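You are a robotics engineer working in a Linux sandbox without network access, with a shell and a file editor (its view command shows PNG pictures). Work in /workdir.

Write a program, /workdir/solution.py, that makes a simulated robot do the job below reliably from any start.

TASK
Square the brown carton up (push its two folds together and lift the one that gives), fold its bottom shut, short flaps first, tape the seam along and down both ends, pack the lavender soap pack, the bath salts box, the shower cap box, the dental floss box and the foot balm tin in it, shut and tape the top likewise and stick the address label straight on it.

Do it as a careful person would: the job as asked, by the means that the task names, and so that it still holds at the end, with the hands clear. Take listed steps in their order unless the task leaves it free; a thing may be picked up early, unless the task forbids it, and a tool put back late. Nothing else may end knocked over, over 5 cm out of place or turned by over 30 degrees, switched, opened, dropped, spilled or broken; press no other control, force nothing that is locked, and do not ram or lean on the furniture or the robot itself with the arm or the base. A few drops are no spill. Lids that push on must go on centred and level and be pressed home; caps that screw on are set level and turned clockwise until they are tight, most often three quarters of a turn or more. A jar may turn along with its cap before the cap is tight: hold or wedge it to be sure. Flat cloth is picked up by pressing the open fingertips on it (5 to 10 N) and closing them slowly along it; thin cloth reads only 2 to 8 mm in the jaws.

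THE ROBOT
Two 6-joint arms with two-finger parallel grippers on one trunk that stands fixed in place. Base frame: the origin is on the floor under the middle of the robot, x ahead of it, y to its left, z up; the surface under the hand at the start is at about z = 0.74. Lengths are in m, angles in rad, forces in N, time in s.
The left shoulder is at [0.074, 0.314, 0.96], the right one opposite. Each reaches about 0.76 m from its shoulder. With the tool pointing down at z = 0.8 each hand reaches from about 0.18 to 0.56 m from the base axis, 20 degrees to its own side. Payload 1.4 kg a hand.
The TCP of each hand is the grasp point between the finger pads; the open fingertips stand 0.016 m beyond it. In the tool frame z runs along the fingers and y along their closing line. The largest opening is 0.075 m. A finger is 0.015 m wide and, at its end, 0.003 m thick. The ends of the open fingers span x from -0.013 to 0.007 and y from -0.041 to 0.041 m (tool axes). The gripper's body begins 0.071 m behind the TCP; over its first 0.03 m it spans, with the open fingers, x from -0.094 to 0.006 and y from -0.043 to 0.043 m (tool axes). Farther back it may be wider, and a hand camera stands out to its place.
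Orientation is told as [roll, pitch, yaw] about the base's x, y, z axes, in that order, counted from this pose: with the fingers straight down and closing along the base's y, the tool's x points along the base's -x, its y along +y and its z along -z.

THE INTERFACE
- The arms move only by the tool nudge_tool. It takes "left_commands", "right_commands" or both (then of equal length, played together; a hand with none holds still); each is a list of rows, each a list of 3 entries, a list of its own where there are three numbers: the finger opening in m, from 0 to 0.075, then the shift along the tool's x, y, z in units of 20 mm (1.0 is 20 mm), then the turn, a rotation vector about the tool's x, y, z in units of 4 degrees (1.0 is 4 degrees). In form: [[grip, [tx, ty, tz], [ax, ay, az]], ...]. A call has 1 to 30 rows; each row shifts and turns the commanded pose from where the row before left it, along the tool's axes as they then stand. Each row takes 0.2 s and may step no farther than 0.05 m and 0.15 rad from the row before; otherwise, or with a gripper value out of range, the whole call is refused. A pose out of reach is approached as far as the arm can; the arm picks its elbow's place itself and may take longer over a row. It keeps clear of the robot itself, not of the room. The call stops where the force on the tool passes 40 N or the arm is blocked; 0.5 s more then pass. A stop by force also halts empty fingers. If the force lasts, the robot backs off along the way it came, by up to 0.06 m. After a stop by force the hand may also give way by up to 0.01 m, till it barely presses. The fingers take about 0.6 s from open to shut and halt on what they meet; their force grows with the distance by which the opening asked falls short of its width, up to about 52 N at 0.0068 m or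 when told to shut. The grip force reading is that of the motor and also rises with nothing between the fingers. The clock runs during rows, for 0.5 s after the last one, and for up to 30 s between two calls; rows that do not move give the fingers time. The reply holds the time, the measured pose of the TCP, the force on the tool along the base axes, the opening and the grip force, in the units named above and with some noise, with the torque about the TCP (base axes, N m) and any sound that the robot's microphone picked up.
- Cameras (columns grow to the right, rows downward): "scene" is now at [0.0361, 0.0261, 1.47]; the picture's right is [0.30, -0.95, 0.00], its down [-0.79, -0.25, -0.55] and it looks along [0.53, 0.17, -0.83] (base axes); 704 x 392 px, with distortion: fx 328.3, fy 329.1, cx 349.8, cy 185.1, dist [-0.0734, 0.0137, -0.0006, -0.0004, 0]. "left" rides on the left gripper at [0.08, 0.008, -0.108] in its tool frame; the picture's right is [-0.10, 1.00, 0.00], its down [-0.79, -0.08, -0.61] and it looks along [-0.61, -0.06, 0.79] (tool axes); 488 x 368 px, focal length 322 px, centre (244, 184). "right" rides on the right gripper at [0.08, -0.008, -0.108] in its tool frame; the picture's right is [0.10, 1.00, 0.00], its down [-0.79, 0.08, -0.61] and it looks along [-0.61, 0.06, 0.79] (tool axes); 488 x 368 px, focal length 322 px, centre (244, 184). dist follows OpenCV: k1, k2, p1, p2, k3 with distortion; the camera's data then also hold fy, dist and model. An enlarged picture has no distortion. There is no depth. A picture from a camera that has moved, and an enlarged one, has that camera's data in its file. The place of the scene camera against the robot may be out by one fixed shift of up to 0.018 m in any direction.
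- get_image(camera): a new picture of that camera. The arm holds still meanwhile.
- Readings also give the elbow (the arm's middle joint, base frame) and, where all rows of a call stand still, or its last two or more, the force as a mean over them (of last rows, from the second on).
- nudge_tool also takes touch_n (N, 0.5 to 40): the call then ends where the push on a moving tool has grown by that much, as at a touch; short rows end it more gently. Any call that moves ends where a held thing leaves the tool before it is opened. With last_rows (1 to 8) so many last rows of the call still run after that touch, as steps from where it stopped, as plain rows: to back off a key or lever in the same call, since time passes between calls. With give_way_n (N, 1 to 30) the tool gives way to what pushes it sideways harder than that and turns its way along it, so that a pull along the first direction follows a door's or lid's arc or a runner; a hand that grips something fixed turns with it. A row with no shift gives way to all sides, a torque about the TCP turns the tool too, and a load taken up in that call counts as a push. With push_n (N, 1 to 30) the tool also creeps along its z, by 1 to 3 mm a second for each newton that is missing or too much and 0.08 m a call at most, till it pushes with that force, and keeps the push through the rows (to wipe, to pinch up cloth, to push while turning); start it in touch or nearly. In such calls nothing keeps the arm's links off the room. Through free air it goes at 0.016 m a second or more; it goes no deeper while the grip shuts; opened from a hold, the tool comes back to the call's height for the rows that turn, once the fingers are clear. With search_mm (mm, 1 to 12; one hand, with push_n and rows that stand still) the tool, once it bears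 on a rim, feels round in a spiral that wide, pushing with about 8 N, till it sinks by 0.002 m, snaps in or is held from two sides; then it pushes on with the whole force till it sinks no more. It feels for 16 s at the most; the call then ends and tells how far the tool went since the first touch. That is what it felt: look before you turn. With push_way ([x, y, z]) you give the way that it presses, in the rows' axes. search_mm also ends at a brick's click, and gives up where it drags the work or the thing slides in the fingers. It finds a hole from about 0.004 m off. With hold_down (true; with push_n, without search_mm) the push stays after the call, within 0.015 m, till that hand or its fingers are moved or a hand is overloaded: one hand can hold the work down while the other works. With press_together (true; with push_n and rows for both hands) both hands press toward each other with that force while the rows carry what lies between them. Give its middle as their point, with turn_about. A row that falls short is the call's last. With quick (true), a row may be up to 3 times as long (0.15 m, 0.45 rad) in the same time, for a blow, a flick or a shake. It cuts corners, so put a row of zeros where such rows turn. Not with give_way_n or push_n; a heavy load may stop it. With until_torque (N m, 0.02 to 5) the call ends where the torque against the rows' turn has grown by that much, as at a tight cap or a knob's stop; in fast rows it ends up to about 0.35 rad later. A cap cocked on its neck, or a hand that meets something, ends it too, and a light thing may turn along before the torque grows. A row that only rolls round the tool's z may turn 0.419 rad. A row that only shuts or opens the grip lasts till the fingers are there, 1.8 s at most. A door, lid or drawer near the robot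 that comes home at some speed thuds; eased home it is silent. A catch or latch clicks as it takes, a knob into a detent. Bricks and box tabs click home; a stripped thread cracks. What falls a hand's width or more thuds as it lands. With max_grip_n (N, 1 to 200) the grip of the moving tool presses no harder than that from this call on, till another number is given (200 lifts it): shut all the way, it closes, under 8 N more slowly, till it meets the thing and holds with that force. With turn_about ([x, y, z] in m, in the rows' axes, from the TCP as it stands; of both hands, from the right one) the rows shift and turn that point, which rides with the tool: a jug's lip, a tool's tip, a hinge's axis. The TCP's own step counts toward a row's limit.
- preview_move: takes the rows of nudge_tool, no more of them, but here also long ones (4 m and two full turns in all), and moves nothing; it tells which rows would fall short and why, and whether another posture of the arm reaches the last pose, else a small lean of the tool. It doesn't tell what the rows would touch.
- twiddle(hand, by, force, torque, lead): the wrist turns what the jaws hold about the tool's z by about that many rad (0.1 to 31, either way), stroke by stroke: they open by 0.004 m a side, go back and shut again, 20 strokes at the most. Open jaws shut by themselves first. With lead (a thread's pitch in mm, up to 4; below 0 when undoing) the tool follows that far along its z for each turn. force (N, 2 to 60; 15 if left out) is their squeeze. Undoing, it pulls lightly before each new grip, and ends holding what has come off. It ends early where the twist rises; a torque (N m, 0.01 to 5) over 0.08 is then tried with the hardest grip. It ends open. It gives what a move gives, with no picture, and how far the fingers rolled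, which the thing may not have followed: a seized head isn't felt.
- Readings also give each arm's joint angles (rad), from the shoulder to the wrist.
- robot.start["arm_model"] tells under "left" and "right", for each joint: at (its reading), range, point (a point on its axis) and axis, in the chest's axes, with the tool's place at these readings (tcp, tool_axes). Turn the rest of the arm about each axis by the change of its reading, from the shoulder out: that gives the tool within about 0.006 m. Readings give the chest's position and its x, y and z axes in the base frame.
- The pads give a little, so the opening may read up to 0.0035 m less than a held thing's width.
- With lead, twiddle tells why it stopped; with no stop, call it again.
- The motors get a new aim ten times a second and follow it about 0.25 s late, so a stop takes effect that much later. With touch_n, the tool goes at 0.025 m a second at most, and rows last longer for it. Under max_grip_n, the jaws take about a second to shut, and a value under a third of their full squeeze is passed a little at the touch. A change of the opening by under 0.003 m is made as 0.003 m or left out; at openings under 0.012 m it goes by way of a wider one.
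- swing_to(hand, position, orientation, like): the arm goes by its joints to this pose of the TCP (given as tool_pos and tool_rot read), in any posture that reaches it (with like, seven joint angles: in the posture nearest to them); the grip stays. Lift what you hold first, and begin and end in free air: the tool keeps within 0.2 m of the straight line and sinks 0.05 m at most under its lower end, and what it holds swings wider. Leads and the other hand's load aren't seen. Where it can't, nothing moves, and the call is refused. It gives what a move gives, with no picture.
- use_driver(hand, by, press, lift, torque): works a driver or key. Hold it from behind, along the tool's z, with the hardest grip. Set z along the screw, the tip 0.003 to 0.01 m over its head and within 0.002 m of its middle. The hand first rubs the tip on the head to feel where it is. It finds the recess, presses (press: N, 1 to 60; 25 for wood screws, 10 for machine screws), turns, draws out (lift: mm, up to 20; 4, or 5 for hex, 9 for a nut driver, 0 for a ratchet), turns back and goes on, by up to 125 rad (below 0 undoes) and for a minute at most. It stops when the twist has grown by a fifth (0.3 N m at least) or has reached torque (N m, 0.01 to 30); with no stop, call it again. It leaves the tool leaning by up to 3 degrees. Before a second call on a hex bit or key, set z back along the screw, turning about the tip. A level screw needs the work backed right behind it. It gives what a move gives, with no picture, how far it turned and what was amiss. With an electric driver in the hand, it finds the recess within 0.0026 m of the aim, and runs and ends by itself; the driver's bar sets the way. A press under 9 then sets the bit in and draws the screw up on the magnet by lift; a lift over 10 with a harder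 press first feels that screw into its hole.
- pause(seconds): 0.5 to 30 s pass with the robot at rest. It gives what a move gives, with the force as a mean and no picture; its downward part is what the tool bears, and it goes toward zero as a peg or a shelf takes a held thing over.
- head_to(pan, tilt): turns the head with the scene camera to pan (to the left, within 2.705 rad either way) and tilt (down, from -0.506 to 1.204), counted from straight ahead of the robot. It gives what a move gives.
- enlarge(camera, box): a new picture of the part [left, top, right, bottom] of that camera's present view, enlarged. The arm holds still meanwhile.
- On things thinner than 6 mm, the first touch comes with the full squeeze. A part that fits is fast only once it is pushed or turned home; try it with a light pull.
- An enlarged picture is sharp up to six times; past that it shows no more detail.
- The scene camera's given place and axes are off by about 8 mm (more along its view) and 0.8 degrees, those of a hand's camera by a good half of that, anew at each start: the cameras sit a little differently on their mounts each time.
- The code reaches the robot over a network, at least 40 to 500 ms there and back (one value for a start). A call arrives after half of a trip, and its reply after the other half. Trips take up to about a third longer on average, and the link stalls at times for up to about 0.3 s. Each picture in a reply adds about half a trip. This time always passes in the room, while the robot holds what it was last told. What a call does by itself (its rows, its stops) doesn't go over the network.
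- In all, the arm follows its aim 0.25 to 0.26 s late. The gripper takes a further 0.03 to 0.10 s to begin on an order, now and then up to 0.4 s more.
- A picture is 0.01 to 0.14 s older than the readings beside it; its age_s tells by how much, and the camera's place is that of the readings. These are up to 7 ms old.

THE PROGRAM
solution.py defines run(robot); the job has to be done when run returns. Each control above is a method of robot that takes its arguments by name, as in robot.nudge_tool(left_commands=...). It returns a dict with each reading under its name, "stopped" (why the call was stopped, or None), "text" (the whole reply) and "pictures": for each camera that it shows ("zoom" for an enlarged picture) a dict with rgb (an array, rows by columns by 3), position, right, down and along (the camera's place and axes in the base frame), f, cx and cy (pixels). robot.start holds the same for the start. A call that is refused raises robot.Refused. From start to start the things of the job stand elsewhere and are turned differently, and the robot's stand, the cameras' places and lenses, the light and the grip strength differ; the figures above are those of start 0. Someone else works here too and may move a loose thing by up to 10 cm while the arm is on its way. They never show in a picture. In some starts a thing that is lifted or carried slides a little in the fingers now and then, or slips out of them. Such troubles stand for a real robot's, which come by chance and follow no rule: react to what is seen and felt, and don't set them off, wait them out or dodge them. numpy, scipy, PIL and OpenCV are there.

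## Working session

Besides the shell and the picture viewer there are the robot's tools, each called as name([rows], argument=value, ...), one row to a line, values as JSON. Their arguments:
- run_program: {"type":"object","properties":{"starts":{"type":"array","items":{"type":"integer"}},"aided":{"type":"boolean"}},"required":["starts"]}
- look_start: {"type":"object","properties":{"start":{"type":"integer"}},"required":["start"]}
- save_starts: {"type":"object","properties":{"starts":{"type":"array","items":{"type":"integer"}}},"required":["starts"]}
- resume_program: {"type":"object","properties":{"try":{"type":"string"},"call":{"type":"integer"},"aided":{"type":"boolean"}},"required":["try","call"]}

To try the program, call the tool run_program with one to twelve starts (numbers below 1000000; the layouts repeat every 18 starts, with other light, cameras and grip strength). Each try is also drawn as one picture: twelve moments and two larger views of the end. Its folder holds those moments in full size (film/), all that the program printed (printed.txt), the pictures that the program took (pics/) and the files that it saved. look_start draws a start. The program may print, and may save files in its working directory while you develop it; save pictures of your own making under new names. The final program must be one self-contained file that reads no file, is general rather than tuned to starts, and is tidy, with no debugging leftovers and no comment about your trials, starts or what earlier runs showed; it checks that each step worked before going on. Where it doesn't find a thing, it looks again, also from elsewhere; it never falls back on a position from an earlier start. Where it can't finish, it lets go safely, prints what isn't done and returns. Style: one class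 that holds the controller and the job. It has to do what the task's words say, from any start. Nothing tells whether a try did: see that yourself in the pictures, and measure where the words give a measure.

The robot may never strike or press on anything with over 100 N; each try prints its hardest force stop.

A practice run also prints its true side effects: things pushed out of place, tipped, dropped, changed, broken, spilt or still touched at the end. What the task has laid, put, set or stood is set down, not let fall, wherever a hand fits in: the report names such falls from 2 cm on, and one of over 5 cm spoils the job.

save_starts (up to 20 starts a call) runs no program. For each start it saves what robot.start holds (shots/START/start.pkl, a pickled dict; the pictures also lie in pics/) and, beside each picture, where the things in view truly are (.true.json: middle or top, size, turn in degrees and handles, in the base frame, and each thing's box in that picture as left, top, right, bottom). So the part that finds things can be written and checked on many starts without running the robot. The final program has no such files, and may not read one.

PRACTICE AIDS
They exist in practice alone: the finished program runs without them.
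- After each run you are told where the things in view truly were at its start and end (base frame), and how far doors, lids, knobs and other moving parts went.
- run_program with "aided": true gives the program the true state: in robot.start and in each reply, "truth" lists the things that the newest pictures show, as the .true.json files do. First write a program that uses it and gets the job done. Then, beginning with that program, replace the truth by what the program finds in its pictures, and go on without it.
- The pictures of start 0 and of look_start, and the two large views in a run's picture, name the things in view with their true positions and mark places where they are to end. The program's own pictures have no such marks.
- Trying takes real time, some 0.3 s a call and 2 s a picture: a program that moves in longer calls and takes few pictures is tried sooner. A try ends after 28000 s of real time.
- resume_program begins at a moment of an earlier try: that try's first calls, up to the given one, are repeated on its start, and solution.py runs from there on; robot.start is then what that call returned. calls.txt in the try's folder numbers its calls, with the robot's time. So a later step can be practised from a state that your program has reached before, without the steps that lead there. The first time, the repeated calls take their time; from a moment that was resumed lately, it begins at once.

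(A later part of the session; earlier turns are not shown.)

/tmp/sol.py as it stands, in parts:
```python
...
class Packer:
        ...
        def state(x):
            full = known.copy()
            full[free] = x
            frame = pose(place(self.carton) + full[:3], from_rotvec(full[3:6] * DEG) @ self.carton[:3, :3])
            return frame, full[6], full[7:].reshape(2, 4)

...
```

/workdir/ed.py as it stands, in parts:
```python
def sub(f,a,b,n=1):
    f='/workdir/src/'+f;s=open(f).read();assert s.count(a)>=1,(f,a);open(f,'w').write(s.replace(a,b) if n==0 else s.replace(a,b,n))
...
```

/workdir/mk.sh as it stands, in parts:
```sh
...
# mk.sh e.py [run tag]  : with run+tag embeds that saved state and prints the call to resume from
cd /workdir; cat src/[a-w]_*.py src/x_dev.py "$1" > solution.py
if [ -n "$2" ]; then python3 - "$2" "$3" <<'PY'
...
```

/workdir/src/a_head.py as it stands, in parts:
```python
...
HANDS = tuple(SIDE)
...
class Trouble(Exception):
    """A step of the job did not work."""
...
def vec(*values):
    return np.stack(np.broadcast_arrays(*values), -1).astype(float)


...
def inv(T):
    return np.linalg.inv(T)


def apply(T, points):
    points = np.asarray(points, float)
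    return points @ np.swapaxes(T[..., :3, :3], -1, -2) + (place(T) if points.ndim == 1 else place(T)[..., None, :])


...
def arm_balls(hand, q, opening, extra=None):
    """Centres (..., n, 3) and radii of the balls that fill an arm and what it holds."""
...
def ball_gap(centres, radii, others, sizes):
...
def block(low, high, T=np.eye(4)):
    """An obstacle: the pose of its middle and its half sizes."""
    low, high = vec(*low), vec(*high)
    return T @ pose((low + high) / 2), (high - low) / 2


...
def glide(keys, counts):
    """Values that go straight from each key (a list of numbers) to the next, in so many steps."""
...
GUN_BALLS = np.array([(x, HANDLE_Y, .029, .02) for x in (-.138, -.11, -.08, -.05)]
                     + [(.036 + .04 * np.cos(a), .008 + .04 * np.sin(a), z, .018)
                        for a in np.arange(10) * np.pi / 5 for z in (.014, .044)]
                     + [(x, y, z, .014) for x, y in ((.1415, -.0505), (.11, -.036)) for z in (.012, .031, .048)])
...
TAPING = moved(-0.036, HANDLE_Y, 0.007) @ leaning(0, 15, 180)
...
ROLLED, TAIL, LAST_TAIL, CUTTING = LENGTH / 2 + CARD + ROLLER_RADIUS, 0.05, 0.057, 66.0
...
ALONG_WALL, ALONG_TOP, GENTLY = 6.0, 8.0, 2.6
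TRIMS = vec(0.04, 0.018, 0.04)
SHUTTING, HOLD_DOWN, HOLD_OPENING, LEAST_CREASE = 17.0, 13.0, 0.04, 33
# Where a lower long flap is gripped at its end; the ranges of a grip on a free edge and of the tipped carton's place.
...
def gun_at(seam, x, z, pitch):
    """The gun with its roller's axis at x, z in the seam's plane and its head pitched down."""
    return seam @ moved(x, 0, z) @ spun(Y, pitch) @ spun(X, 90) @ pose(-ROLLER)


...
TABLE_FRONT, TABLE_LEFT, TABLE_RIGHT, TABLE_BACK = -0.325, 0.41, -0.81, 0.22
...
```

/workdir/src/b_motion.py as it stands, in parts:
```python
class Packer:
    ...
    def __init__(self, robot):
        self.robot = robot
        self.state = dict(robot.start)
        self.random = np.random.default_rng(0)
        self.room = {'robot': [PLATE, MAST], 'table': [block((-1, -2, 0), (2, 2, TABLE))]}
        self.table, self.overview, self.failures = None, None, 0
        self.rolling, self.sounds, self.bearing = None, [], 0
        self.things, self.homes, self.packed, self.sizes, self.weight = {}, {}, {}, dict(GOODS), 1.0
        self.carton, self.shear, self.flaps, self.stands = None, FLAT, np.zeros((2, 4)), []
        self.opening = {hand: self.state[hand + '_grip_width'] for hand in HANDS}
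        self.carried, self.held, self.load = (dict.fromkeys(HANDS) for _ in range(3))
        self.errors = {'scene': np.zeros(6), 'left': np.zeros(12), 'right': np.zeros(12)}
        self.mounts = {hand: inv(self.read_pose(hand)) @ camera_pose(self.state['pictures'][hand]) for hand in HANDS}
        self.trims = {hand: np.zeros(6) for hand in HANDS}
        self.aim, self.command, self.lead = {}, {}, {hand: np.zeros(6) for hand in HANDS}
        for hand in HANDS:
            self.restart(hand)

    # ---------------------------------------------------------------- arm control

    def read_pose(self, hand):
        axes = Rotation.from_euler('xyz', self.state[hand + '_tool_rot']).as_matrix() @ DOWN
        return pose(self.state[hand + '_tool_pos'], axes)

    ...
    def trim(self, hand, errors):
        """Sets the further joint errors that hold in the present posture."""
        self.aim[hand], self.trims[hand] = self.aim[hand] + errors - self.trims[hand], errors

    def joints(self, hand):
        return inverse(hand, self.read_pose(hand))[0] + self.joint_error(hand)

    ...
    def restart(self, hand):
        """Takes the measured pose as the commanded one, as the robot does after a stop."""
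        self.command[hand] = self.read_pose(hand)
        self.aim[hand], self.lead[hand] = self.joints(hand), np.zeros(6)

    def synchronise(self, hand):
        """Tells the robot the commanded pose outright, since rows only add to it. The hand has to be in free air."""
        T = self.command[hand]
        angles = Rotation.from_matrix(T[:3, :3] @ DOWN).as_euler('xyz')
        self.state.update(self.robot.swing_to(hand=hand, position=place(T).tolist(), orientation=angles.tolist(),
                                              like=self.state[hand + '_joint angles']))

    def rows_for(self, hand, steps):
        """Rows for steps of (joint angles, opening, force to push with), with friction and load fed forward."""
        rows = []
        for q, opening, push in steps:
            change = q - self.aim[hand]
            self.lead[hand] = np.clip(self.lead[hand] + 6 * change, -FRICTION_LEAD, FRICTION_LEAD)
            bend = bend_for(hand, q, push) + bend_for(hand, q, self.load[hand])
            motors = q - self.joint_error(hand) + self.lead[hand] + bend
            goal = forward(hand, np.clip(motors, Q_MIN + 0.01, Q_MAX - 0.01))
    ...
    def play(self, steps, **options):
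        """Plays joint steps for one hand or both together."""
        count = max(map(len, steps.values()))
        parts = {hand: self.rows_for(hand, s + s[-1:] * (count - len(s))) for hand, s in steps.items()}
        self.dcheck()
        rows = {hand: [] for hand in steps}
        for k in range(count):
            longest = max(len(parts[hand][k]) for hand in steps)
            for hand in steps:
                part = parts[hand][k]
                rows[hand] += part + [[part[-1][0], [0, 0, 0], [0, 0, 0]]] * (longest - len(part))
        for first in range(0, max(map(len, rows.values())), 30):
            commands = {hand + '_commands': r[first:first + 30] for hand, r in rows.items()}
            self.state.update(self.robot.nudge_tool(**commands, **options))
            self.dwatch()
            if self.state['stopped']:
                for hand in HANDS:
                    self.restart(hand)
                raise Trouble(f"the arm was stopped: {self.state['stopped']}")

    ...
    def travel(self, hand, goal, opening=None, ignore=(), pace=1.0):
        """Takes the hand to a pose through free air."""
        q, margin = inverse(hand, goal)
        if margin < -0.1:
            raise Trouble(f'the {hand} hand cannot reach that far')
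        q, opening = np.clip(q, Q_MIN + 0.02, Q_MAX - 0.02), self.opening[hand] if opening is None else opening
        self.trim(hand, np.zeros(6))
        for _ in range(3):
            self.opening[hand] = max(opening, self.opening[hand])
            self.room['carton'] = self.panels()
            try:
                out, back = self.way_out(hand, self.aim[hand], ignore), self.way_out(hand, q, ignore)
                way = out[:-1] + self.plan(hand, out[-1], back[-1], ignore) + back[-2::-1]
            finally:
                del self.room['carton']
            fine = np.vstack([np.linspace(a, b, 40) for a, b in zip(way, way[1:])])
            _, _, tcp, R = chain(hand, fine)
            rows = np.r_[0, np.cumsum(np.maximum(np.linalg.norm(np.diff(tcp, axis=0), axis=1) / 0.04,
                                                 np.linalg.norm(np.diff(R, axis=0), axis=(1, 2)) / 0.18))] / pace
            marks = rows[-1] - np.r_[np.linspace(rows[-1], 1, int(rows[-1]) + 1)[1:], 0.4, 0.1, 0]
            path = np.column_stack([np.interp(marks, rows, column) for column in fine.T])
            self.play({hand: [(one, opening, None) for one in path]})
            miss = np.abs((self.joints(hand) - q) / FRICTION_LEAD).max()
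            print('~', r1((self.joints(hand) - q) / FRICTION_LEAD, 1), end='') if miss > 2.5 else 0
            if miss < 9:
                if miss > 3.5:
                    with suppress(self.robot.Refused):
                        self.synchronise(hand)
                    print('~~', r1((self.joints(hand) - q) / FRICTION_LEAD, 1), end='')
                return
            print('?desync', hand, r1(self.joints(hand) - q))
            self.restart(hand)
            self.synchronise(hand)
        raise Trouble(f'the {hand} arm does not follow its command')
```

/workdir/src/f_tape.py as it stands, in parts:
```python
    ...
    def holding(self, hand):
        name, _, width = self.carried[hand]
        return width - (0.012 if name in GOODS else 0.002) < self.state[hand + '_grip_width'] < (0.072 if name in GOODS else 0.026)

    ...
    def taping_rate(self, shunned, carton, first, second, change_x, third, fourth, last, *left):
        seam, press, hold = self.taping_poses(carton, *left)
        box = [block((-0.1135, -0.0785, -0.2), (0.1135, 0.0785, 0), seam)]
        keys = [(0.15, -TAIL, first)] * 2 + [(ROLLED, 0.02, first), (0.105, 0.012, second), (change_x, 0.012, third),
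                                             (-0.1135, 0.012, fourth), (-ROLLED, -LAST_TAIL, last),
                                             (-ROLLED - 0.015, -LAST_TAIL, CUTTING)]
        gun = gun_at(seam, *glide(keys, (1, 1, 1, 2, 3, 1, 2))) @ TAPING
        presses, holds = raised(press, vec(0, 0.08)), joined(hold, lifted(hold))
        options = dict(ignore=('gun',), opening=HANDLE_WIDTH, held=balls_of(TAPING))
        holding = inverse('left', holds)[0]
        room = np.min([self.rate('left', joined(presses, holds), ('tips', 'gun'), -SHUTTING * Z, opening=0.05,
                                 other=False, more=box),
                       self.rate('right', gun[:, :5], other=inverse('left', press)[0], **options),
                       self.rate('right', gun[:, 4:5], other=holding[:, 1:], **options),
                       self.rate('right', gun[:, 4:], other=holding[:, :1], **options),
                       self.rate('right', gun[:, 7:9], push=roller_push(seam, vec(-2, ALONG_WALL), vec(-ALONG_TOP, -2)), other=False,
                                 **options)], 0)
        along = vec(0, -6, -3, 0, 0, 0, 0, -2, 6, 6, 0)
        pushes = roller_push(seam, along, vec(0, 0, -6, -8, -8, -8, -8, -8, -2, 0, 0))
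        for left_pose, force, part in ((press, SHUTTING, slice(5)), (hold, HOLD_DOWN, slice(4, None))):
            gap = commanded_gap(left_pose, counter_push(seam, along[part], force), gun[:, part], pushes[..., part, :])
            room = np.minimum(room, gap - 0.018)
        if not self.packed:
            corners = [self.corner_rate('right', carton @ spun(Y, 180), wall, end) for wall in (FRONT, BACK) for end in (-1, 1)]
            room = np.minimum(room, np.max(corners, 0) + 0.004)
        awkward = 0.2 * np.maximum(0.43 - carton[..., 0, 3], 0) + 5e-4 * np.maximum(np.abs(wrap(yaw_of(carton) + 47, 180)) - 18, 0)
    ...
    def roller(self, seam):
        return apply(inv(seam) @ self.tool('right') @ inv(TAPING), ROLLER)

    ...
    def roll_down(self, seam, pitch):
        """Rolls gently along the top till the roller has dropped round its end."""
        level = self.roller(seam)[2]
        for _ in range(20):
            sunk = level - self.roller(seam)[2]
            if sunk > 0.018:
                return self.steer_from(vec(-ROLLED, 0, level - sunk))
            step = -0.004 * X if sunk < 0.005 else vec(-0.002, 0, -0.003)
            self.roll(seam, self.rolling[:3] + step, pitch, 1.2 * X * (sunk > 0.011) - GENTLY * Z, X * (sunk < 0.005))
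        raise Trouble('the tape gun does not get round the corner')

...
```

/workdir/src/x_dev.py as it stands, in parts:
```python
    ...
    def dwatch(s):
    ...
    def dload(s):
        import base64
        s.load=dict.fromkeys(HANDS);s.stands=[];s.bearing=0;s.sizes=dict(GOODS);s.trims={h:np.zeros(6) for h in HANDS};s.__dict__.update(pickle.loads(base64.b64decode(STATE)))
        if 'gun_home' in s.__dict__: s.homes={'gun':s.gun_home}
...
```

```bash
cd /workdir && grep -n "FURNITURE\|TABLE_FRONT\|TABLE_LINES" src/*.py | cut -c1-220; sed -n '/^TABLE_FRONT/,/^$/p' src/a_head.py; grep -n "def park" -A22 src/c_vision.py; grep -n "def look_over" -A50 src/c_vision.py; grep -n "def confirm" -A12 src/c_vision.py; grep -h "side eff\|Side eff\|lean" runs/131_start110/printed.txt | head -5
```

```text
src/a_head.py:524:TABLE_FRONT, TABLE_LEFT, TABLE_RIGHT, TABLE_BACK = -0.325, 0.41, -0.81, 0.22
src/a_head.py:525:FURNITURE = [block((0, 0, -0.1), (0.7, TABLE_LEFT, 1.5)), block((-0.06, 0.28, 0.3), (0, 0.46, 1.5)),
src/a_head.py:528:TABLE_LINES = [(0.01j, 0.4j, 16, 0), (0.3, 0.01, 12, 0), (TABLE_LEFT * 1j - 0.01, TABLE_LEFT * 1j - 0.31, 8, 1),
src/a_head.py:529:               (TABLE_FRONT + 0.4j, TABLE_FRONT - 0.8j, 16, 1), (TABLE_RIGHT * 1j - 0.3, TABLE_RIGHT * 1j + 0.4, 8, 1)]
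src/c_finding.py:12:                                            for a, b, count, kind in TABLE_LINES])
src/c_finding.py:31:        return np.minimum(x - TABLE_FRONT, TABLE_LEFT - y)
src/c_finding.py:159:            self.table, self.room['furniture'] = table, placed(table, FURNITURE)
src/c_finding.py:173:        self.room['unknown'] = [block((TABLE_FRONT, -1, 0), (1, TABLE_LEFT, 0.08), self.table)]
TABLE_FRONT, TABLE_LEFT, TABLE_RIGHT, TABLE_BACK = -0.325, 0.41, -0.81, 0.22
FURNITURE = [block((0, 0, -0.1), (0.7, TABLE_LEFT, 1.5)), block((-0.06, 0.28, 0.3), (0, 0.46, 1.5)),
             block((-1.5, -1.5, -1), (1, TABLE_RIGHT, 1.5)), block((TABLE_BACK, -1, 0), (0.7, 0, 0.35))]
# Its lines at table height (x + iy), with the table to their left: beyond them it is brighter (0) or warmer (1).
TABLE_LINES = [(0.01j, 0.4j, 16, 0), (0.3, 0.01, 12, 0), (TABLE_LEFT * 1j - 0.01, TABLE_LEFT * 1j - 0.31, 8, 1),
               (TABLE_FRONT + 0.4j, TABLE_FRONT - 0.8j, 16, 1), (TABLE_RIGHT * 1j - 0.3, TABLE_RIGHT * 1j + 0.4, 8, 1)]

211:    def park(self, *hands):
212-        for hand in hands:
213-            rest = moved(0.25, 0.42 * SIDE[hand], 1.0) @ leaning(25 * SIDE[hand], 5)
214-            if np.linalg.norm(place(self.aimed(hand)) - place(rest)) > 0.02:
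215-                self.travel(hand, rest)
216-                self.synchronise(hand)
217-
218-    def look_over(self, flaps=4, shear=3):
219-        """Takes both arms out of the view and finds the standing carton anew: near where it was, else anywhere.
220-
221-        Its flaps and its shear may have changed by about so many degrees, and shut flaps may have sprung open.
222-        """
223-        def survey(spread):
224-            return self.survey([picture], (0.012, 0.012, 0), (0, 0, 5), shear, spread * (self.flaps < 75) * [[1], [0]],
225-                               (30, 20, 12, 6, 3, 3))[0]
226-
227-        self.park(*HANDS)
228-        before, foot, shut = (self.carton, self.shear, self.flaps), flat_pose(*self.carton[:2, 3], 0), self.is_shut()
229-        shape = apply(inv(foot), corners_of(self.panels()))
230-        for attempt in range(3):
231-            picture = self.scene_picture(place(self.carton), 0.24 + 0.06 * attempt)
232-            T = self.locate('carton', picture, shape) if attempt else foot
233-            if T is not None:
218:    def look_over(self, flaps=4, shear=3):
219-        """Takes both arms out of the view and finds the standing carton anew: near where it was, else anywhere.
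220-
221-        Its flaps and its shear may have changed by about so many degrees, and shut flaps may have sprung open.
222-        """
223-        def survey(spread):
224-            return self.survey([picture], (0.012, 0.012, 0), (0, 0, 5), shear, spread * (self.flaps < 75) * [[1], [0]],
225-                               (30, 20, 12, 6, 3, 3))[0]
226-
227-        self.park(*HANDS)
228-        before, foot, shut = (self.carton, self.shear, self.flaps), flat_pose(*self.carton[:2, 3], 0), self.is_shut()
229-        shape = apply(inv(foot), corners_of(self.panels()))
230-        for attempt in range(3):
231-            picture = self.scene_picture(place(self.carton), 0.24 + 0.06 * attempt)
232-            T = self.locate('carton', picture, shape) if attempt else foot
233-            if T is not None:
234-                self.carton = flat_pose(*T[:2, 3], wrap(yaw_of(T), 180)) @ inv(foot) @ self.carton
235-                survey(flaps)
236-                shown = self.read_flaps(picture)
237-                if shut and (attempt == 2 or shown[::2].any()):
238-                    self.flaps[UPPER, ::2] = 55
239-                share = survey(np.where(shown, 1.5, flaps))
240-                self.read_flaps(picture)
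241-                self.rep('seen',0)
242-                if share > 0.7:
243-                    return
244-            print('?look again', self.misfit)
245-            self.carton, self.shear, self.flaps = before
246-        raise Trouble('the carton does not stand as it should')
131:    def confirm(self):
132-        """Makes sure that the carton is still where it is thought to be. Gives the picture."""
133-        before, picture = self.carton, self.scene_picture(place(self.carton), 0.24)
134-        if self.survey([picture], (0.006, 0.006, 0), (0, 0, 3))[0] < 0.55:
135-            self.carton = before
136-            raise Trouble('the carton has been moved')
137-        return picture
138-
139-    # ---------------------------------------------------------------- calibration
140-
141-    def looking(self, hand, point, azimuth, tilt, spin, distance):
142-        """The tool pose from which the hand's camera sees a point above the fingers, looking in a given way."""
143-        camera = pose(point) @ leaning(azimuth, tilt, spin) @ moved(0, 0, TIP - distance) @ spun(X, -14)
?said the left forearm leant on something, up to 8 N drag:1952 arrange:1841 crease:1776
?said the left forearm leant on something, up to 12 N drag:1954 arrange:1841 crease:1776
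?said the left forearm leant on something, up to 8 N leave_flap:1897 drag:1955 arrange:1841
```

```bash
cd /workdir && awk '/does not get round/{f=1} f' runs/131_start117/log.txt | grep -v '^!ripple\|^seen\|^!survey' | cut -c1-220 | head -24; sed -n 215,345p src/e_move.py
```

```text
? step 6 the tape gun does not get round the corner tape:2408 run_tape:2451 roll_down:2354
!cmdgap [19, 180, 8] grip 808
?said the left forearm leant on something, up to 12 N grip:808 release:2169 let_go:2748
MOVED brown carton [-6, -2, -1, 0, 0] grip:808 release:2169 let_go:2748
!cmdgap [46, -17, 8] let_go 2751
?said the left forearm leant on something, up to 10 N let_go:2751
!cmdgap [133, 133, 8] travel 979
~ [0, 0, -1, 3, 1, -1]!survey [427, -211, 866] [118, 87] [90, 94, 90, 94, 0, 0, 0, 0] [93] front [497, -178, 866]
found gun s [604, -465, -164]  31
!park [   0.439   -0.53  -130.      -0.055   10.   ] [-121]
!carry [-0.055 10.   ] [-138]
? step 6 the right hand cannot reach that far tape:2394 move_gun:2195 take:2145 travel:962
found gun s [604, -466, -164]  28
!park [   0.375   -0.507 -130.      -0.055   10.   ] [-101]
!carry [-0.055 10.   ] [-138]
? step 6 the right hand cannot reach that far tape:2394 move_gun:2195 take:2145 travel:962
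!park [   0.4     -0.507 -130.      -0.055   10.   ] [-101]
!carry [-0.055 10.   ] [-138]
? step 6 the right hand cannot reach that far tape:2394 move_gun:2195 take:2145 travel:962
!park [   0.4     -0.507 -130.      -0.055   10.   ] [-101]
!carry [-0.055 10.   ] [-138]
? step 6 the right hand cannot reach that far tape:2394 move_gun:2195 take:2145 travel:962
!park [   0.439   -0.507 -130.      -0.055   10.   ] [-101]
!carry [-0.055 10.   ] [-138]

    def hold_down(self, hand, mates, push):
        """Presses a hand on the taped top, clear of the other hand's poses and ready to bear that hand's push."""
        top = self.carton @ spun(X, 180) @ moved(0, 0, HINGE[0] + CARD / 2)
        mate, near = inverse(OTHER[hand], mates)[0], apply(inv(top), place(mates[-1]))
        mate[1] += bend_for(OTHER[hand], mate[1], push)

        def rating(x, y, azimuth, tilt, spin):
            hold = pressing(top, x, y, azimuth, tilt, spin)
            room = self.rate(hand, joined(hold, hold, lifted(hold)), push=-HOLD_DOWN * Z - push, opening=HOLD_OPENING,
                             other=mate, more=self.panels()[:4])
            away = 0.02 * np.abs(x - near[0] / 2) + 0.1 * np.abs(y - 0.7 * near[1])
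            return np.minimum(room, 0.015) - (5e-5 * tilt + 0.06 * edgewise(hold) + away)[:, 0]

        choice, rate = self.search(rating, [(-0.08, 0.08), (-0.055, 0.055), (-180, 180), (0, 55), (-180, 180)], 0.005)
        print('!hold', np.round(choice, 2), r1([rate]))
        self.demand(rate + 0.01, 'hold the carton down')
        self.travel(hand, lifted(pressing(top, *choice)), HOLD_OPENING)
        self.press_on(hand, pressing(top, *choice))

    def corner_rate(self, hand, carton, wall, end):
        """The room for a hand that comes to the end of a lower long flap. The carton's z points down."""
        poses = carton @ moved(end * (1 - wall) * vec(0, 0.045), 0, 0) @ corner_grip(wall, end, 0.03, 50)
        return self.rate(hand, poses, ('table',), other=False, more=[(PLATE[0], PLATE[1] + 0.006)])

    def plan_turning(self):
        """The hand, the wall, the corner and the numbers with which the carton is best stood on an end wall."""
        def best(hand, wall, end, next_wall):
            def rating(height, tilt, *choice):
                hold, way = corner_grip(wall, end, height, tilt), end * (1 - wall)
                cartons = self.tipped(self.carton, way, (1, 2, 2), *choice[:3])
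                entry = self.carton @ moved(0.045 * way, 0, 0) @ hold
                return np.min([self.tipping_rate(hand, hold, cartons) + 0.004, self.rate(hand, entry, other=False, more=[(PLATE[0], PLATE[1] + 0.006)]),
                               self.upright_rate(OTHER[hand], next_wall, cartons[:, -1:], way, cartons[:, -1:] @ hold,
                                                 *choice[3:])], 0)

            choice, rate = self.search(rating, [(0.022, 0.033), (46, 58)] + TIPPING_RANGES[3:] + TIPPING_RANGES, 0.004)
            return rate, hand, wall, end, choice

        options = [best(hand, wall, end, next_wall) for hand in HANDS for wall in (FRONT, BACK) for end in (-1, 1)
                   if self.corner_rate(hand, self.carton, wall, end) > -0.015
                   for next_wall in (FRONT, BACK)]
        return max(options, key=lambda option: option[0], default=[-1, 'left', 0, 0, 0])

    def stand_on_end(self):
        """One hand holds the carton down; the other reaches in at a lower long flap's end, tips it by that and keeps hold."""
        rate, hand, wall, end, choice = self.plan_turning()
        print('!end', r1([rate]), hand, wall, end, np.round(choice, 2))
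        self.demand(rate, 'turn the carton over')
        hold, mate = corner_grip(wall, end, *choice[:2]), OTHER[hand]
        outward, across = (self.carton @ wall_frame(90.0, wall))[:3, :2].T * end
        push, drift = -(3.5 + self.failures % 3) * outward, np.zeros(3)

        def entry(gaps):
            return pose(np.outer(gaps, outward) + drift) @ self.carton @ hold

        self.travel(hand, entry(0.045)[0], 0.046)
        self.hold_down(mate, entry([0.045, 0, 0]), push)
        self.glance(hand)
        # The inner finger bends the short flap out of its way, and is steered so as not to slide off it.
        for gaps in np.split(np.linspace(0.044, 0, 15), 5) + [np.zeros(2)]:
            pushes = np.outer(np.clip(1 - gaps / 0.025, 0, 1), push)
            self.play({hand: self.steps(hand, entry(gaps), push=pushes),
                       mate: self.steps(mate, [self.aimed(mate)] * len(gaps), push=-pushes - HOLD_DOWN * Z)})
            drift += 0.6 * across * (across @ place(self.carton @ hold - self.tool(hand)))
            self.rep('in',0)
        self.follow(hand, [self.aimed(hand)] * 2, 0, push=push, max_grip_n=200)
        self.play({hand: self.steps(hand, [self.carton @ hold]), mate: self.steps(mate, [self.aimed(mate)], push=-HOLD_DOWN * Z)})
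        if not self.has_flap(hand):
            self.follow(hand, entry(np.linspace(0, 0.045, 8)), 0.012)
        self.ease_off(mate)
        self.park(mate)
        self.check_flap(hand)
        self.tip_over(hand, hold, end * (1 - wall), choice[2:5])
        return hand

    def stand_upright(self, holder):
        """Takes the carton, which stands on its end, over from the hand that may still hold it, and tips it upright."""
        way = np.sign(self.carton[2, 0])

        def best(hand, wall):
            choice, rate = self.search(lambda *choice: self.upright_rate(hand, wall, self.carton, way, self.aimed(OTHER[hand]), *choice),
                                       TIPPING_RANGES, 0.004)
            return rate, hand, wall, choice

        for attempt in range(4):
            self.survey([self.scene_picture(place(self.carton), 0.24)], (0.012, 0.012, 0), (1, 1, 5), 0, [[3, 8] * 2, [0] * 4],
                        (30, 20, 12, 6, 3, 3))
            options = [best(hand, wall) for hand in HANDS if hand != holder for wall in (FRONT, BACK)]
            rate, hand, wall, choice = max(options, key=lambda option: option[0])
            print('!upright', r1([rate]), hand, wall, np.round(choice, 2))
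            hold = self.flap_hold(wall, *choice[:3])
            with suppress(Trouble):
                self.take_flap(hand, hold, choice[2])
                break
            print('?handover')
            self.leave_flap(hand, choice[2])
            self.park(hand)
        if holder:
            self.leave_flap(holder, 0, 0.07)
            self.park(holder)
        self.check_flap(hand)
        self.tip_over(hand, hold, way, choice[3:])
        self.leave_flap(hand, choice[2])

    def change_ends(self):
        self.carton, self.shear, self.flaps = self.carton @ spun(Y, 180), 90.0, np.array([[0.0] * 4, [90.0] * 4])

    def can_turn(self):
        """Tells whether the carton could be turned over from where it stands, once its bottom is shut."""
        present = self.carton, self.shear, self.flaps
        self.change_ends()
        rate = self.plan_turning()[0]
        print('!canturn', r1([rate]))
        self.carton, self.shear, self.flaps = present
        return rate > 0.001

    def turn_over(self):
        """Turns the carton onto its taped bottom in two quarter turns, from however it stands by now."""
        if self.is_shut():
            self.change_ends()
        for self.carton in self.stands:
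            with suppress(Trouble):
                self.look_over(2, 0)
                break
        holder = self.stand_on_end() if self.carton[2, 2] < -0.5 else None
        if self.carton[2, 2] < 0.5:
            self.stand_upright(holder)
        self.carton = flat_pose(*self.carton[:2, 3], yaw_of(self.carton), TABLE + HINGE[0] + CARD / 2)
        self.look_over(5)
```

```bash
cd /workdir && cat runs/1[1-3]*/log.txt | grep -o "?said.*" | sed 's/[0-9]\+/N/g' | awk '{s=$0; sub(/ [a-z_]*:N.*/,"",s); print substr(s,1,125)}' | sort | uniq -c | sort -rn | head -20; cat runs/1[2-3]*/log.txt | grep -o "?said.*out of reach.*" | sed 's/:[0-9]\+//g' | awk '{print $(NF-2),$(NF-1),$NF}' | sort | uniq -c | sort -rn | head -20
```

```text
    205 ?said stops so far: N, the hardest at N N
    183 ?said stops so far: N
     69 ?said the left forearm leant on something, up to N N
     19 ?said right hand out of reach, approached as far as the arm can: row N (row N: the arm would meet the other arm; sho
     16 ?said right hand out of reach, approached as far as the arm can: row N (row N: the arm would meet the robot's body; 
      8 ?said right hand out of reach, approached as far as the arm can: row N (row N: the arm would meet the robot's body
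      8 ?said left hand out of reach, approached as far as the arm can: row N (row N: the arm would meet the other arm; shor
      2 ?said right hand out of reach, approached as far as the arm can: row N (row N: the arm would meet the other arm; s
      1 ?said the right wrist leant on something, up to N N
      1 ?said the right forearm leant on something, up to N N
      1 ?said right hand out of reach, approached as far as the arm can: row N (row N: the arm can't take that pose from thi
      1 ?said left hand out of reach, approached as far as the arm can: row N (row N: the arm would meet the robot's body;
      1 ?said left hand out of reach, approached as far as the arm can: row N (row N: the arm would meet the other arm; sh
      1 ?said left hand out of reach, approached as far as the arm can: row N (row N: the arm can't take that pose from this
      1 ?said left hand out of reach, approached as far as the arm can: row N (row N: joint N at its end (N is at the shou
      7 travel stand_on_end turn_over
      3 roll roll_down run_tape
      3 body; stand_on_end turn_over
      3 body travel square_up
      2 travel park stand_on_end
      2 sho stand_on_end turn_over
      2 sho lift_gun tape
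      2 roll lift_gun tape
      2 body; raise_flap square_up
      1 travel park look_over
      1 travel hold_down stand_on_end
      1 s stand_on_end turn_over
      1 robot's body; crease
```

```bash
cd /workdir && grep -H "right wrist leant\|right forearm leant" runs/1[1-3]*/log.txt | grep -o "^runs/[0-9_a-z]*\|?said.*" | cut -c1-160; cat > /tmp/p.py <<'E'
from ed import *
sub('f_tape.py',"""        keys = [(0.15, -TAIL, first)] * 2 + [(ROLLED, 0.02, first), (0.105, 0.012, second), (change_x, 0.012, third),
                                             (-0.1135, 0.012, fourth), (-ROLLED, -LAST_TAIL, last),
                                             (-ROLLED - 0.015, -LAST_TAIL, CUTTING)]
        gun = gun_at(seam, *glide(keys, (1, 1, 1, 2, 3, 1, 2))) @ TAPING
""","""        keys = [(0.15, -TAIL, first)] * 2 + [(ROLLED, 0.02, first), (0.105, 0.012, second), (change_x, 0.012, third),
                                             (-0.08, 0.012, fourth), (-0.1135, 0.012, fourth), (-ROLLED, -LAST_TAIL, last),
                                             (-ROLLED - 0.015, -LAST_TAIL, CUTTING)]
        gun = gun_at(seam, *glide(keys, (1, 1, 1, 2, 2, 1, 1, 2))) @ TAPING
""")
sub('f_tape.py',"""        along = vec(0, -6, -3,""","""        arm, radii = arm_balls('left', holding[:, :1], 0)
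        handle = apply(gun[:, 5:] @ inv(TAPING), GUN_BALLS[:1, :3])
        room = np.minimum(room, ball_gap(arm[..., 3:12, :], radii[3:12], handle, GUN_BALLS[:1, 3]).min(-1) - HANDLE_ROOM)
        along = vec(0, -6, -3,""")
sub('a_head.py',"TRIMS = vec(0.04, 0.018, 0.04)\n","""# How far the hand may be steered off its way; the room that the far end of the handle needs beside the left forearm.
TRIMS, HANDLE_ROOM = vec(0.04, 0.018, 0.04), 0.048
""")
sub('f_tape.py',"""            sunk = level - self.roller(seam)[2]
            if sunk > 0.018:
""","""            _, aside, sunk = level * Z - self.roller(seam)
            if abs(aside) > 0.013:
                break
            if sunk > 0.018:
""")
sub('a_head.py',"FURNITURE = [block((0, 0, -0.1), (0.7, TABLE_LEFT, 1.5)), block((-0.06, 0.28, 0.3), (0, 0.46, 1.5)),\n",
"FURNITURE = [block((0, 0, -0.1), (0.7, TABLE_LEFT, 1.5)), block((-0.012, -0.012, 0.3), (0.7, TABLE_LEFT, 1.5)),\n             block((-0.06, 0.28, 0.3), (0, 0.46, 1.5)),\n")
sub('b_motion.py',"""        self.aim, self.command, self.lead = {}, {}, {hand: np.zeros(6) for hand in HANDS}
""","""        self.aim, self.command, self.lead, self.astray = {}, {}, {}, set()
""")
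sub('b_motion.py',"""        self.trims = {hand: np.zeros(6) for hand in HANDS}
""","""        self.trims = {hand: np.zeros(6) for hand in HANDS}
""")
sub('b_motion.py',"""        self.command[hand] = self.read_pose(hand)
        self.aim[hand], self.lead[hand] = self.joints(hand), np.zeros(6)
""","""        self.command[hand], self.lead[hand] = self.read_pose(hand), np.zeros(6)
        self.aim[hand] = self.joints(hand)
""")
sub('b_motion.py',"""                                              like=self.state[hand + '_joint angles']))
""","""                                              like=self.state[hand + '_joint angles']))
        self.astray.discard(hand)

    def catch_up(self, hand):
        \"\"\"Goes on from where the arm truly stands, after the robot has cut rows short.\"\"\"
        self.restart(hand)
        self.rows_for(hand, [(self.aim[hand], self.opening[hand], None)])
        with suppress(self.robot.Refused):
            self.synchronise(hand)
""")
sub('b_motion.py',"""            self.dwatch()
""","""            self.dwatch()
            self.astray.update(hand for hand in rows if f'{hand} hand out of reach' in self.state['text'])
""")
sub('b_motion.py',"""        self.trim(hand, np.zeros(6))
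        for _ in range(3):
            self.opening[hand] = max""","""        self.trim(hand, np.zeros(6))
        for _ in range(3):
            if hand in self.astray:
                self.catch_up(hand)
            self.opening[hand] = max""")
sub('b_motion.py',"                if miss > 3.5:\n","                if miss > 3.5 or hand in self.astray:\n")
sub('b_motion.py',"""            self.restart(hand)
            self.synchronise(hand)
        raise Trouble(f'the {hand} arm does not""","""            self.astray.add(hand)
        raise Trouble(f'the {hand} arm does not""")
sub('x_dev.py',"s.load=dict.fromkeys(HANDS);","s.load=dict.fromkeys(HANDS);s.astray=set();")
E
PYTHONPATH=. python3 /tmp/p.py && cat mk.sh dryall.sh e.py; cat /tmp/d17.py | head -70
```

```text
runs/125_start107
?said the right forearm leant on something, up to 4 N let_go:2739
runs/125_start107
?said the right wrist leant on something, up to 4 N let_go:2739
#!/bin/bash
# mk.sh e.py [run tag]  : with run+tag embeds that saved state and prints the call to resume from
cd /workdir; cat src/[a-w]_*.py src/x_dev.py "$1" > solution.py
if [ -n "$2" ]; then python3 - "$2" "$3" <<'PY'
import sys,glob,base64,pickle,re
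d=glob.glob('/workdir/runs/'+sys.argv[1]+'*')[0];f=glob.glob(d+'/**/'+sys.argv[2]+'.pkl',recursive=True)[0];b=open(f,'rb').read()
open('/workdir/solution.py','a').write('\nSTATE=%r\n'%base64.b64encode(b))
c=pickle.loads(b)['_clock'];print(d,c,[l.strip()[:70] for l in open(d+'/calls.txt') if 'pause' in l and any(abs(float(x)-c)<.8 for x in re.findall(r'\d+\.\d+',l))])
PY
fi
python3 -m py_compile solution.py
#!/bin/bash
cd /workdir; cp solution.py /tmp/sol.py; echo ${@:-0 1 2 3 4 5 7 8 9 10 11 12 13 14 15 16 17} | tr ' ' '\n' | SOL=/tmp/sol.py xargs -P2 -n1 python3 dry.py -q > /tmp/dryall.txt 2>&1; sort -n -s /tmp/dryall.txt | cut -c1-330
TRIES=7;QUIET=2
def run(robot): s=go(robot)
import sys,runpy
src=open('/workdir/dry.py').read().split("args=[a for")[0]
exec(src)
def mk(i):
    d=Dry(i);p=Packer(d);p.look_round();return p
```

```bash
cd /workdir && ./mk.sh e.py && (./dryall.sh > /tmp/dry_out.txt 2>&1 &) ; cat dry.py | head -90; grep -n "self\.rep(\|print(\|self\.d[a-z]*(\|rollrep\|misfit\|truth" src/[a-w]_*.py | grep -v "self.drag\|self.demand" | cut -c1-150
```

```text
"dry run of solution.py on a perfect, contact-free robot: dry.py [-q] start..."
import glob,json,sys,pickle,numpy as np,runpy,os,io,contextlib,traceback
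os.environ['OMP_NUM_THREADS']='1'
os.makedirs('/tmp/dry',exist_ok=True);os.chdir('/tmp/dry');g=runpy.run_path(os.environ.get('SOL','/workdir/solution.py'));globals().update({k:v for k,v in g.items() if not k.startswith('__')})
CORNER={0:(598,213),1:(560,60),2:(490,250),3:(608,225),4:(603,58),5:(552,113),6:(471,-239),7:(517,217),8:(602,103),9:(491,183),10:(551,44),11:(507,56),12:(559,145),13:(552,47),14:(542,47),15:(642,222),16:(543,74),17:(510,88)}
def truths(i):
    out={}
    for j in [i]+list(range(i%18,200,18)):
        for f in sorted(glob.glob(f'/workdir/shots/{j}/pics/*.true.json'),reverse=True):
            t=json.load(open(f));t=t if isinstance(t,list) else [v for v in t.values() if isinstance(v,list)][0]
            for x in t:
                if 'centre' in x: out.setdefault(x['name'],x)
    return out
class Dry:
    class Refused(Exception): pass
    def __init__(s,i):
        s.i=i;s.start=pickle.load(open('/workdir/shots/%s/start.pkl'%(i if i<36 else i%18),'rb'));s.pics=s.start['pictures']
        s.T={h:pose(s.start[h+'_tool_pos'],Rotation.from_euler('xyz',s.start[h+'_tool_rot']).as_matrix()@DOWN) for h in HANDS}
        if 'STATE' in g:
            import base64;d=pickle.loads(base64.b64decode(STATE));s.T=dict(d['command'])
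            for h in HANDS:s.start[h+'_grip_width']=d['opening'][h]
        s.n=0;s.start.update(s.rep())
    def rep(s):
        r={"stopped":None,"text":"(rip"}
        for h in HANDS: r[h+'_tool_pos']=list(s.T[h][:3,3]);r[h+'_tool_rot']=list(Rotation.from_matrix(s.T[h][:3,:3]@DOWN).as_euler('xyz'))
        return r
    def nudge_tool(s,**k):
        s.n+=1;r={}
        for h in HANDS:
            for gq,t,a in k.get(h+'_commands',[]): s.T[h]=s.T[h]@pose(np.array(t)*.02,from_rotvec(np.array(a)*4*DEG));r[h+'_grip_width']=max(gq,.069*(gq==.056),0 if any(f.name=='stick_label' for f in traceback.extract_stack()) else .003)
        return {**s.rep(),**r}
    def pause(s,**k): return s.rep()
    head_to=preview_move=swing_to=pause
def look_round(s):
    i=s.robot.i;s.park(*HANDS);f=f'/workdir/lay/{i%18}.pkl'
    if os.path.exists(f):
        d=pickle.load(open(f,'rb'));s.table=d['table']
        for n,T in d['things'].items(): s.put(n,T)
    else:
        s.table=flat_pose(*vec(*CORNER[i%18])/1e3,-45*(i%18==6));T=truths(i)
        for n in [*THINGS,'carton']:
            t=T.get({'carton':'brown carton','gun':'blue tape gun','label':'address label'}.get(n,n))
            if t is None: F=s.table@{'label':moved(.12,-.37,0),'gun':moved(-.08,-.6,0),'carton':moved(-.1,-.25,0)@spun(Z,-90)}.get(n,moved(-.1,.3,0))
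            else: F=flat_pose(*t['centre'][:2],t['yaw']);F=F@moved(.075,0,0) if n=='carton' else F@spun(Z,90) if n=='label' else F
            s.put(n,F)
    s.room['furniture']=placed(s.table,FURNITURE)
P=Packer;P.look_round=look_round;P.survey=lambda s,p,*a,**k:[1.0]*len(p);P.roll_up=lambda s,seam,p:s.steer_from(vec(.106,0,.012));P.roll_down=lambda s,seam,p:s.steer_from(vec(-ROLLED,0,-.006))
P.rollrep=P.rep=P.dsave=P.hand_picture=P.scene_picture=P.dfound=P.dlog=lambda *a,**k:0
P.find=lambda s,n:s.things[n];P.still_there=P.holding=P.taped=P.labelled=P.lies_in_carton=P.carton_stays=lambda *a,**k:True
def lic(s,n):
    sp=next(r[n] for r in ROWS if n in r);s.packed[n],=placed(inv(s.carton)@floor_of(s.carton)@moved(sp,ROW,0),[box_of(GOODS[n])]);s.park(*HANDS);return True
P.lies_in_carton=lic
def lo(s,*a,**k):
    s.park(*HANDS)
    if a==(5,) and not s.flaps[0].any(): s.flaps[0]=(0,4,0,9)
P.look_over=lo
P.where_held=lambda s,name,grasp:grasp
P.labelled=lambda s:label_place(s.carton,1,1)
P.find=lambda s,n:s.things[n]
P.glance=lambda s,h:0;P.read_flaps=lambda s,*a:[True]*4;P.flap_left_open=lambda s:False;P.dheld=lambda *a:0
P.roller_offset=lambda s,seam:s.roller(seam)[1]
P.find_flat=lambda s:s.park(*HANDS)
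g["print"].__globals__["QUIET"]=0;g["print"].__globals__["open"]=lambda *a:io.StringIO()
args=[a for a in sys.argv[1:] if a[0]!='-'];quiet='-q' in sys.argv
for i in map(int,args):
    d=Dry(i);out=io.StringIO();t0=time.process_time();err=''
    try:
        with contextlib.redirect_stdout(out): g['run'](d)
    except Exception: err='\n'.join([f'{f.name}:{f.lineno} {f.line[:110]}' for f in traceback.extract_tb(sys.exc_info()[2])[-3:]]+[repr(sys.exc_info()[1])[:200]])
    L=out.getvalue().split('\n');open(f'/tmp/dry/{i}.txt','w').write('\n'.join(L)+err)
    print(i,'calls',d.n,'cpu',round(time.process_time()-t0),'drags',sum('!drag' in l for l in L),'gaps',sum('cmdgap' in l for l in L),*[l[:150] for l in L if l.startswith(('Not','?'))],err,flush=True)
    if not quiet: print(*[l[l.index('!'):][:150] for l in L if '!' in l and 'cmdgap' not in l][-24:],*[l[l.index('!'):] for l in L if 'cmdgap' in l][:4],sep='\n')
src/a_head.py:582:    """The pose on the table at which a convex shape covers some pixels, the misfit, and the share in plain view."""
src/a_head.py:596:    misfit = (np.minimum(np.abs(miss), 0.03) * (plain | (miss > 0))).sum(1) / max(plain.sum(), 1) + np.abs(spots[:, 2]) / 2
src/a_head.py:597:    best = misfit.argmin()
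src/a_head.py:598:    return flat_pose(*spots[best, :2], best - 180), misfit[best], plain.mean()
src/b_motion.py:99:        self.dcheck()
src/b_motion.py:109:            self.dwatch()
src/b_motion.py:302:            print('~', r1((self.joints(hand) - q) / FRICTION_LEAD, 1), end='') if miss > 2.5 else 0
src/b_motion.py:307:                    print('~~', r1((self.joints(hand) - q) / FRICTION_LEAD, 1), end='')
src/b_motion.py:309:            print('?desync', hand, r1(self.joints(hand) - q))
src/c_finding.py:36:            misfit, T = self.match(name, picture, LOOKS[name][3] if shape is None else shape)
src/c_finding.py:40:            best = np.argmin([misfit * (1.4 if k else 1) for k, (misfit, _) in enumerate(fits)])
src/c_finding.py:41:            misfit, T = fits[best]
src/c_finding.py:42:            if misfit < 0.06:
src/c_finding.py:44:            if best: print('?face', name, r1(sizes[best]), r1([f[0] for f in fits]))
src/c_finding.py:45:        self.misfit = misfit
src/c_finding.py:46:        return T if misfit < 0.06 else None
src/c_finding.py:49:        """The misfit and the pose with which a shape (points of its hull) best covers a patch of a thing's colour."""
src/c_finding.py:70:                    T, misfit, plain = fit_hull(picture, pixels.astype(float), shape)
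src/c_finding.py:71:                    fits.append((misfit / np.sqrt(area) + 0.03 * (1 - plain), T))
src/c_finding.py:72:        misfit, T = min(fits, key=lambda fit: fit[0], default=(1, None))
src/c_finding.py:73:        return misfit, T if T is None else self.right_way_round(name, picture, light, T)
src/c_finding.py:122:                self.dfound(name, picture)
src/c_finding.py:145:            self.dfound(name, picture)
src/c_finding.py:147:        print('?still', name, close is not None and r1(place(close) - place(before)), self.misfit)
src/c_finding.py:156:        print('!room', r1(table[:2, 3]), r1([yaw_of(table), rate * 100], 1))
src/c_finding.py:186:            self.find(name) if T is None else self.dfound(name, pictures[name not in GOODS])
src/c_vision.py:112:        print('!survey', r1(place(self.carton)), r1([yaw_of(self.carton), self.shear], 1), r1(self.flaps, 1), r1(shares, 100),'fro
src/c_vision.py:128:            print('!ripple' * (wall == 0), f'{trials[ripple.argmax()]}({ripple.max() * 100:.0f})', end='\n' * (wall == 3))
src/c_vision.py:203:        print('!cal', r1(shares, 100), r1(x[:2]), round(x[2], 1), r1(x[3:]))
src/c_vision.py:241:                self.rep('seen',0)
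src/c_vision.py:244:            print('?look again', self.misfit)
src/d_square.py:40:        print('!slide', np.round(choice, 2), r1([rate]))
src/d_square.py:74:        print('!pinch', r1(choice[0]), r1([*choice[1:], rate], 1))
src/d_square.py:90:            self.rep('pinch',0)
src/d_square.py:100:        self.rep('roll',0)
src/d_square.py:174:        print('!plan', r1(choice[[0, 4, 7, 8, 15, 16]]), r1(choice[[1, 5]] > 0, 1), r1(choice[[2, 3, 6, 9, 10, 11, 12, 13, 14, 17]
src/d_square.py:198:        print('!grip', hand, r1([along, _, FLAP - height]), r1([side, skew], 1))
src/d_square.py:210:            self.rep('tilt',0)
src/d_square.py:234:        self.rep('up',0)
src/d_square.py:247:        self.rep('bent',0.24)
src/d_square.py:262:        self.rep(round(self.shear_now(grips)))
src/d_square.py:265:        self.rep(round(self.shear_now(grips)),0)
src/e_fold.py:45:            self.rep(str(r1(list(now.values()),1)),.2*(_ in(0,2)))
src/e_fold.py:51:        self.rep('held',.2)
src/e_fold.py:95:        self.rep('peak',0)
src/e_move.py:29:        print('!there', np.round(spot, 3), r1([rate]))
src/e_move.py:36:            print('!here', np.round(choice, 3), r1([rate]))
src/e_move.py:66:        print('!glance', hand, r1((apply(forward(hand, self.aim[hand] + x[:6]), Z * .04) - apply(self.aimed(hand), Z * .04)) @ self.a
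src/e_move.py:94:        self.rep('flap',0)
src/e_move.py:148:        print('!drag', _, r1(rooms[path[:-1], path[1:]]), *DRAGGERS[dragger], np.round(DRAG_GRIPS[grip], 2), *[r1(stops[k] * (1, 1, 
src/e_move.py:230:        print('!hold', np.round(choice, 2), r1([rate]))
src/e_move.py:262:        print('!end', r1([rate]), hand, wall, end, np.round(choice, 2))
src/e_move.py:280:            self.rep('in',0)
src/e_move.py:305:            print('!upright', r1([rate]), hand, wall, np.round(choice, 2))
src/e_move.py:310:            print('?handover')
src/e_move.py:328:        print('!canturn', r1([rate]))
src/f_tape.py:55:        print('!carry', np.round(choice, 3), r1([rate]))
src/f_tape.py:79:        print('!park', np.round(choice, 3), r1([rate]))
src/f_tape.py:145:            self.rollrep(seam)
src/f_tape.py:166:        print('!offset', r1([offset, nears[best, 0], fars[best, 0]]), r1([darkness(nears[best, None], fars[best])[0], edges[10:-10].
src/f_tape.py:227:        print('!open', [(int(area.sum()), round(100 * (picture['card'] * area).sum() / (area.sum() + 500))) for area in areas])
src/f_tape.py:244:            self.rep('shut',0)
src/f_tape.py:249:            print('?press', share)
src/f_tape.py:291:        print('!taped', r1(saturation[:, :2].min(1) / np.median(saturation[:, 2:]), 10))
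src/f_tape.py:292:        print('!tail', r1(sample(colours(picture['rgb'])[1], project(picture, apply(seam, vec(-.1135, vec(0, .05), -np.arange(.01, .
src/f_tape.py:314:        self.rep('hold',0)
src/f_tape.py:324:        self.rep('cut',0)
src/g_pack.py:30:            self.rep('spread', 0.2)
src/g_pack.py:83:        print('!shift', name, np.round(choice, 2), r1([rate]))
src/g_pack.py:102:        print('!flat', name, np.round([turn, tilt, *spot], 2), r1([rate]))
src/g_pack.py:135:            print('!pack', name, np.round([turn, along, tilt, *way], 2), r1([rate]))
src/g_pack.py:146:        self.rep('over', 0, C=floor_of(self.carton)); self.dheld(name)
src/g_pack.py:147:        self.glance('left'); self.dheld(name)
src/g_pack.py:152:            print('!lag', r1(place(inv(floor_of(self.carton)) @ self.tool('left') - inv(floor_of(self.carton)) @ poses[last - 1])), 
src/g_pack.py:156:        self.rep('down', 0, C=floor_of(self.carton))
src/g_pack.py:179:            t = self.truth(name); print('!in', picture['hand'], seen.sum(), seen.any() and r1(points[seen].mean(0)), t and (r1(apply
src/h_label.py:27:            self.rep('shut', .09, C=label)
src/h_label.py:37:        self.rep('over', .12, C=spot)
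src/h_label.py:59:        print('!labelled', r1([x, y, length, width]), round(turn), self.truth('address label'))
src/h_label.py:77:        print('!dab', hand, r1(choice, 1), r1([rate]))
src/w_job.py:39:            if self.dstep(number, name): continue
src/w_job.py:46:                    self.dtrouble(trouble)
src/w_job.py:49:                print(f'Not done, because {reason}:', ', '.join(name for name, *_ in steps[number:]))
src/w_job.py:51:        print('The carton is packed, taped and labelled.')
```

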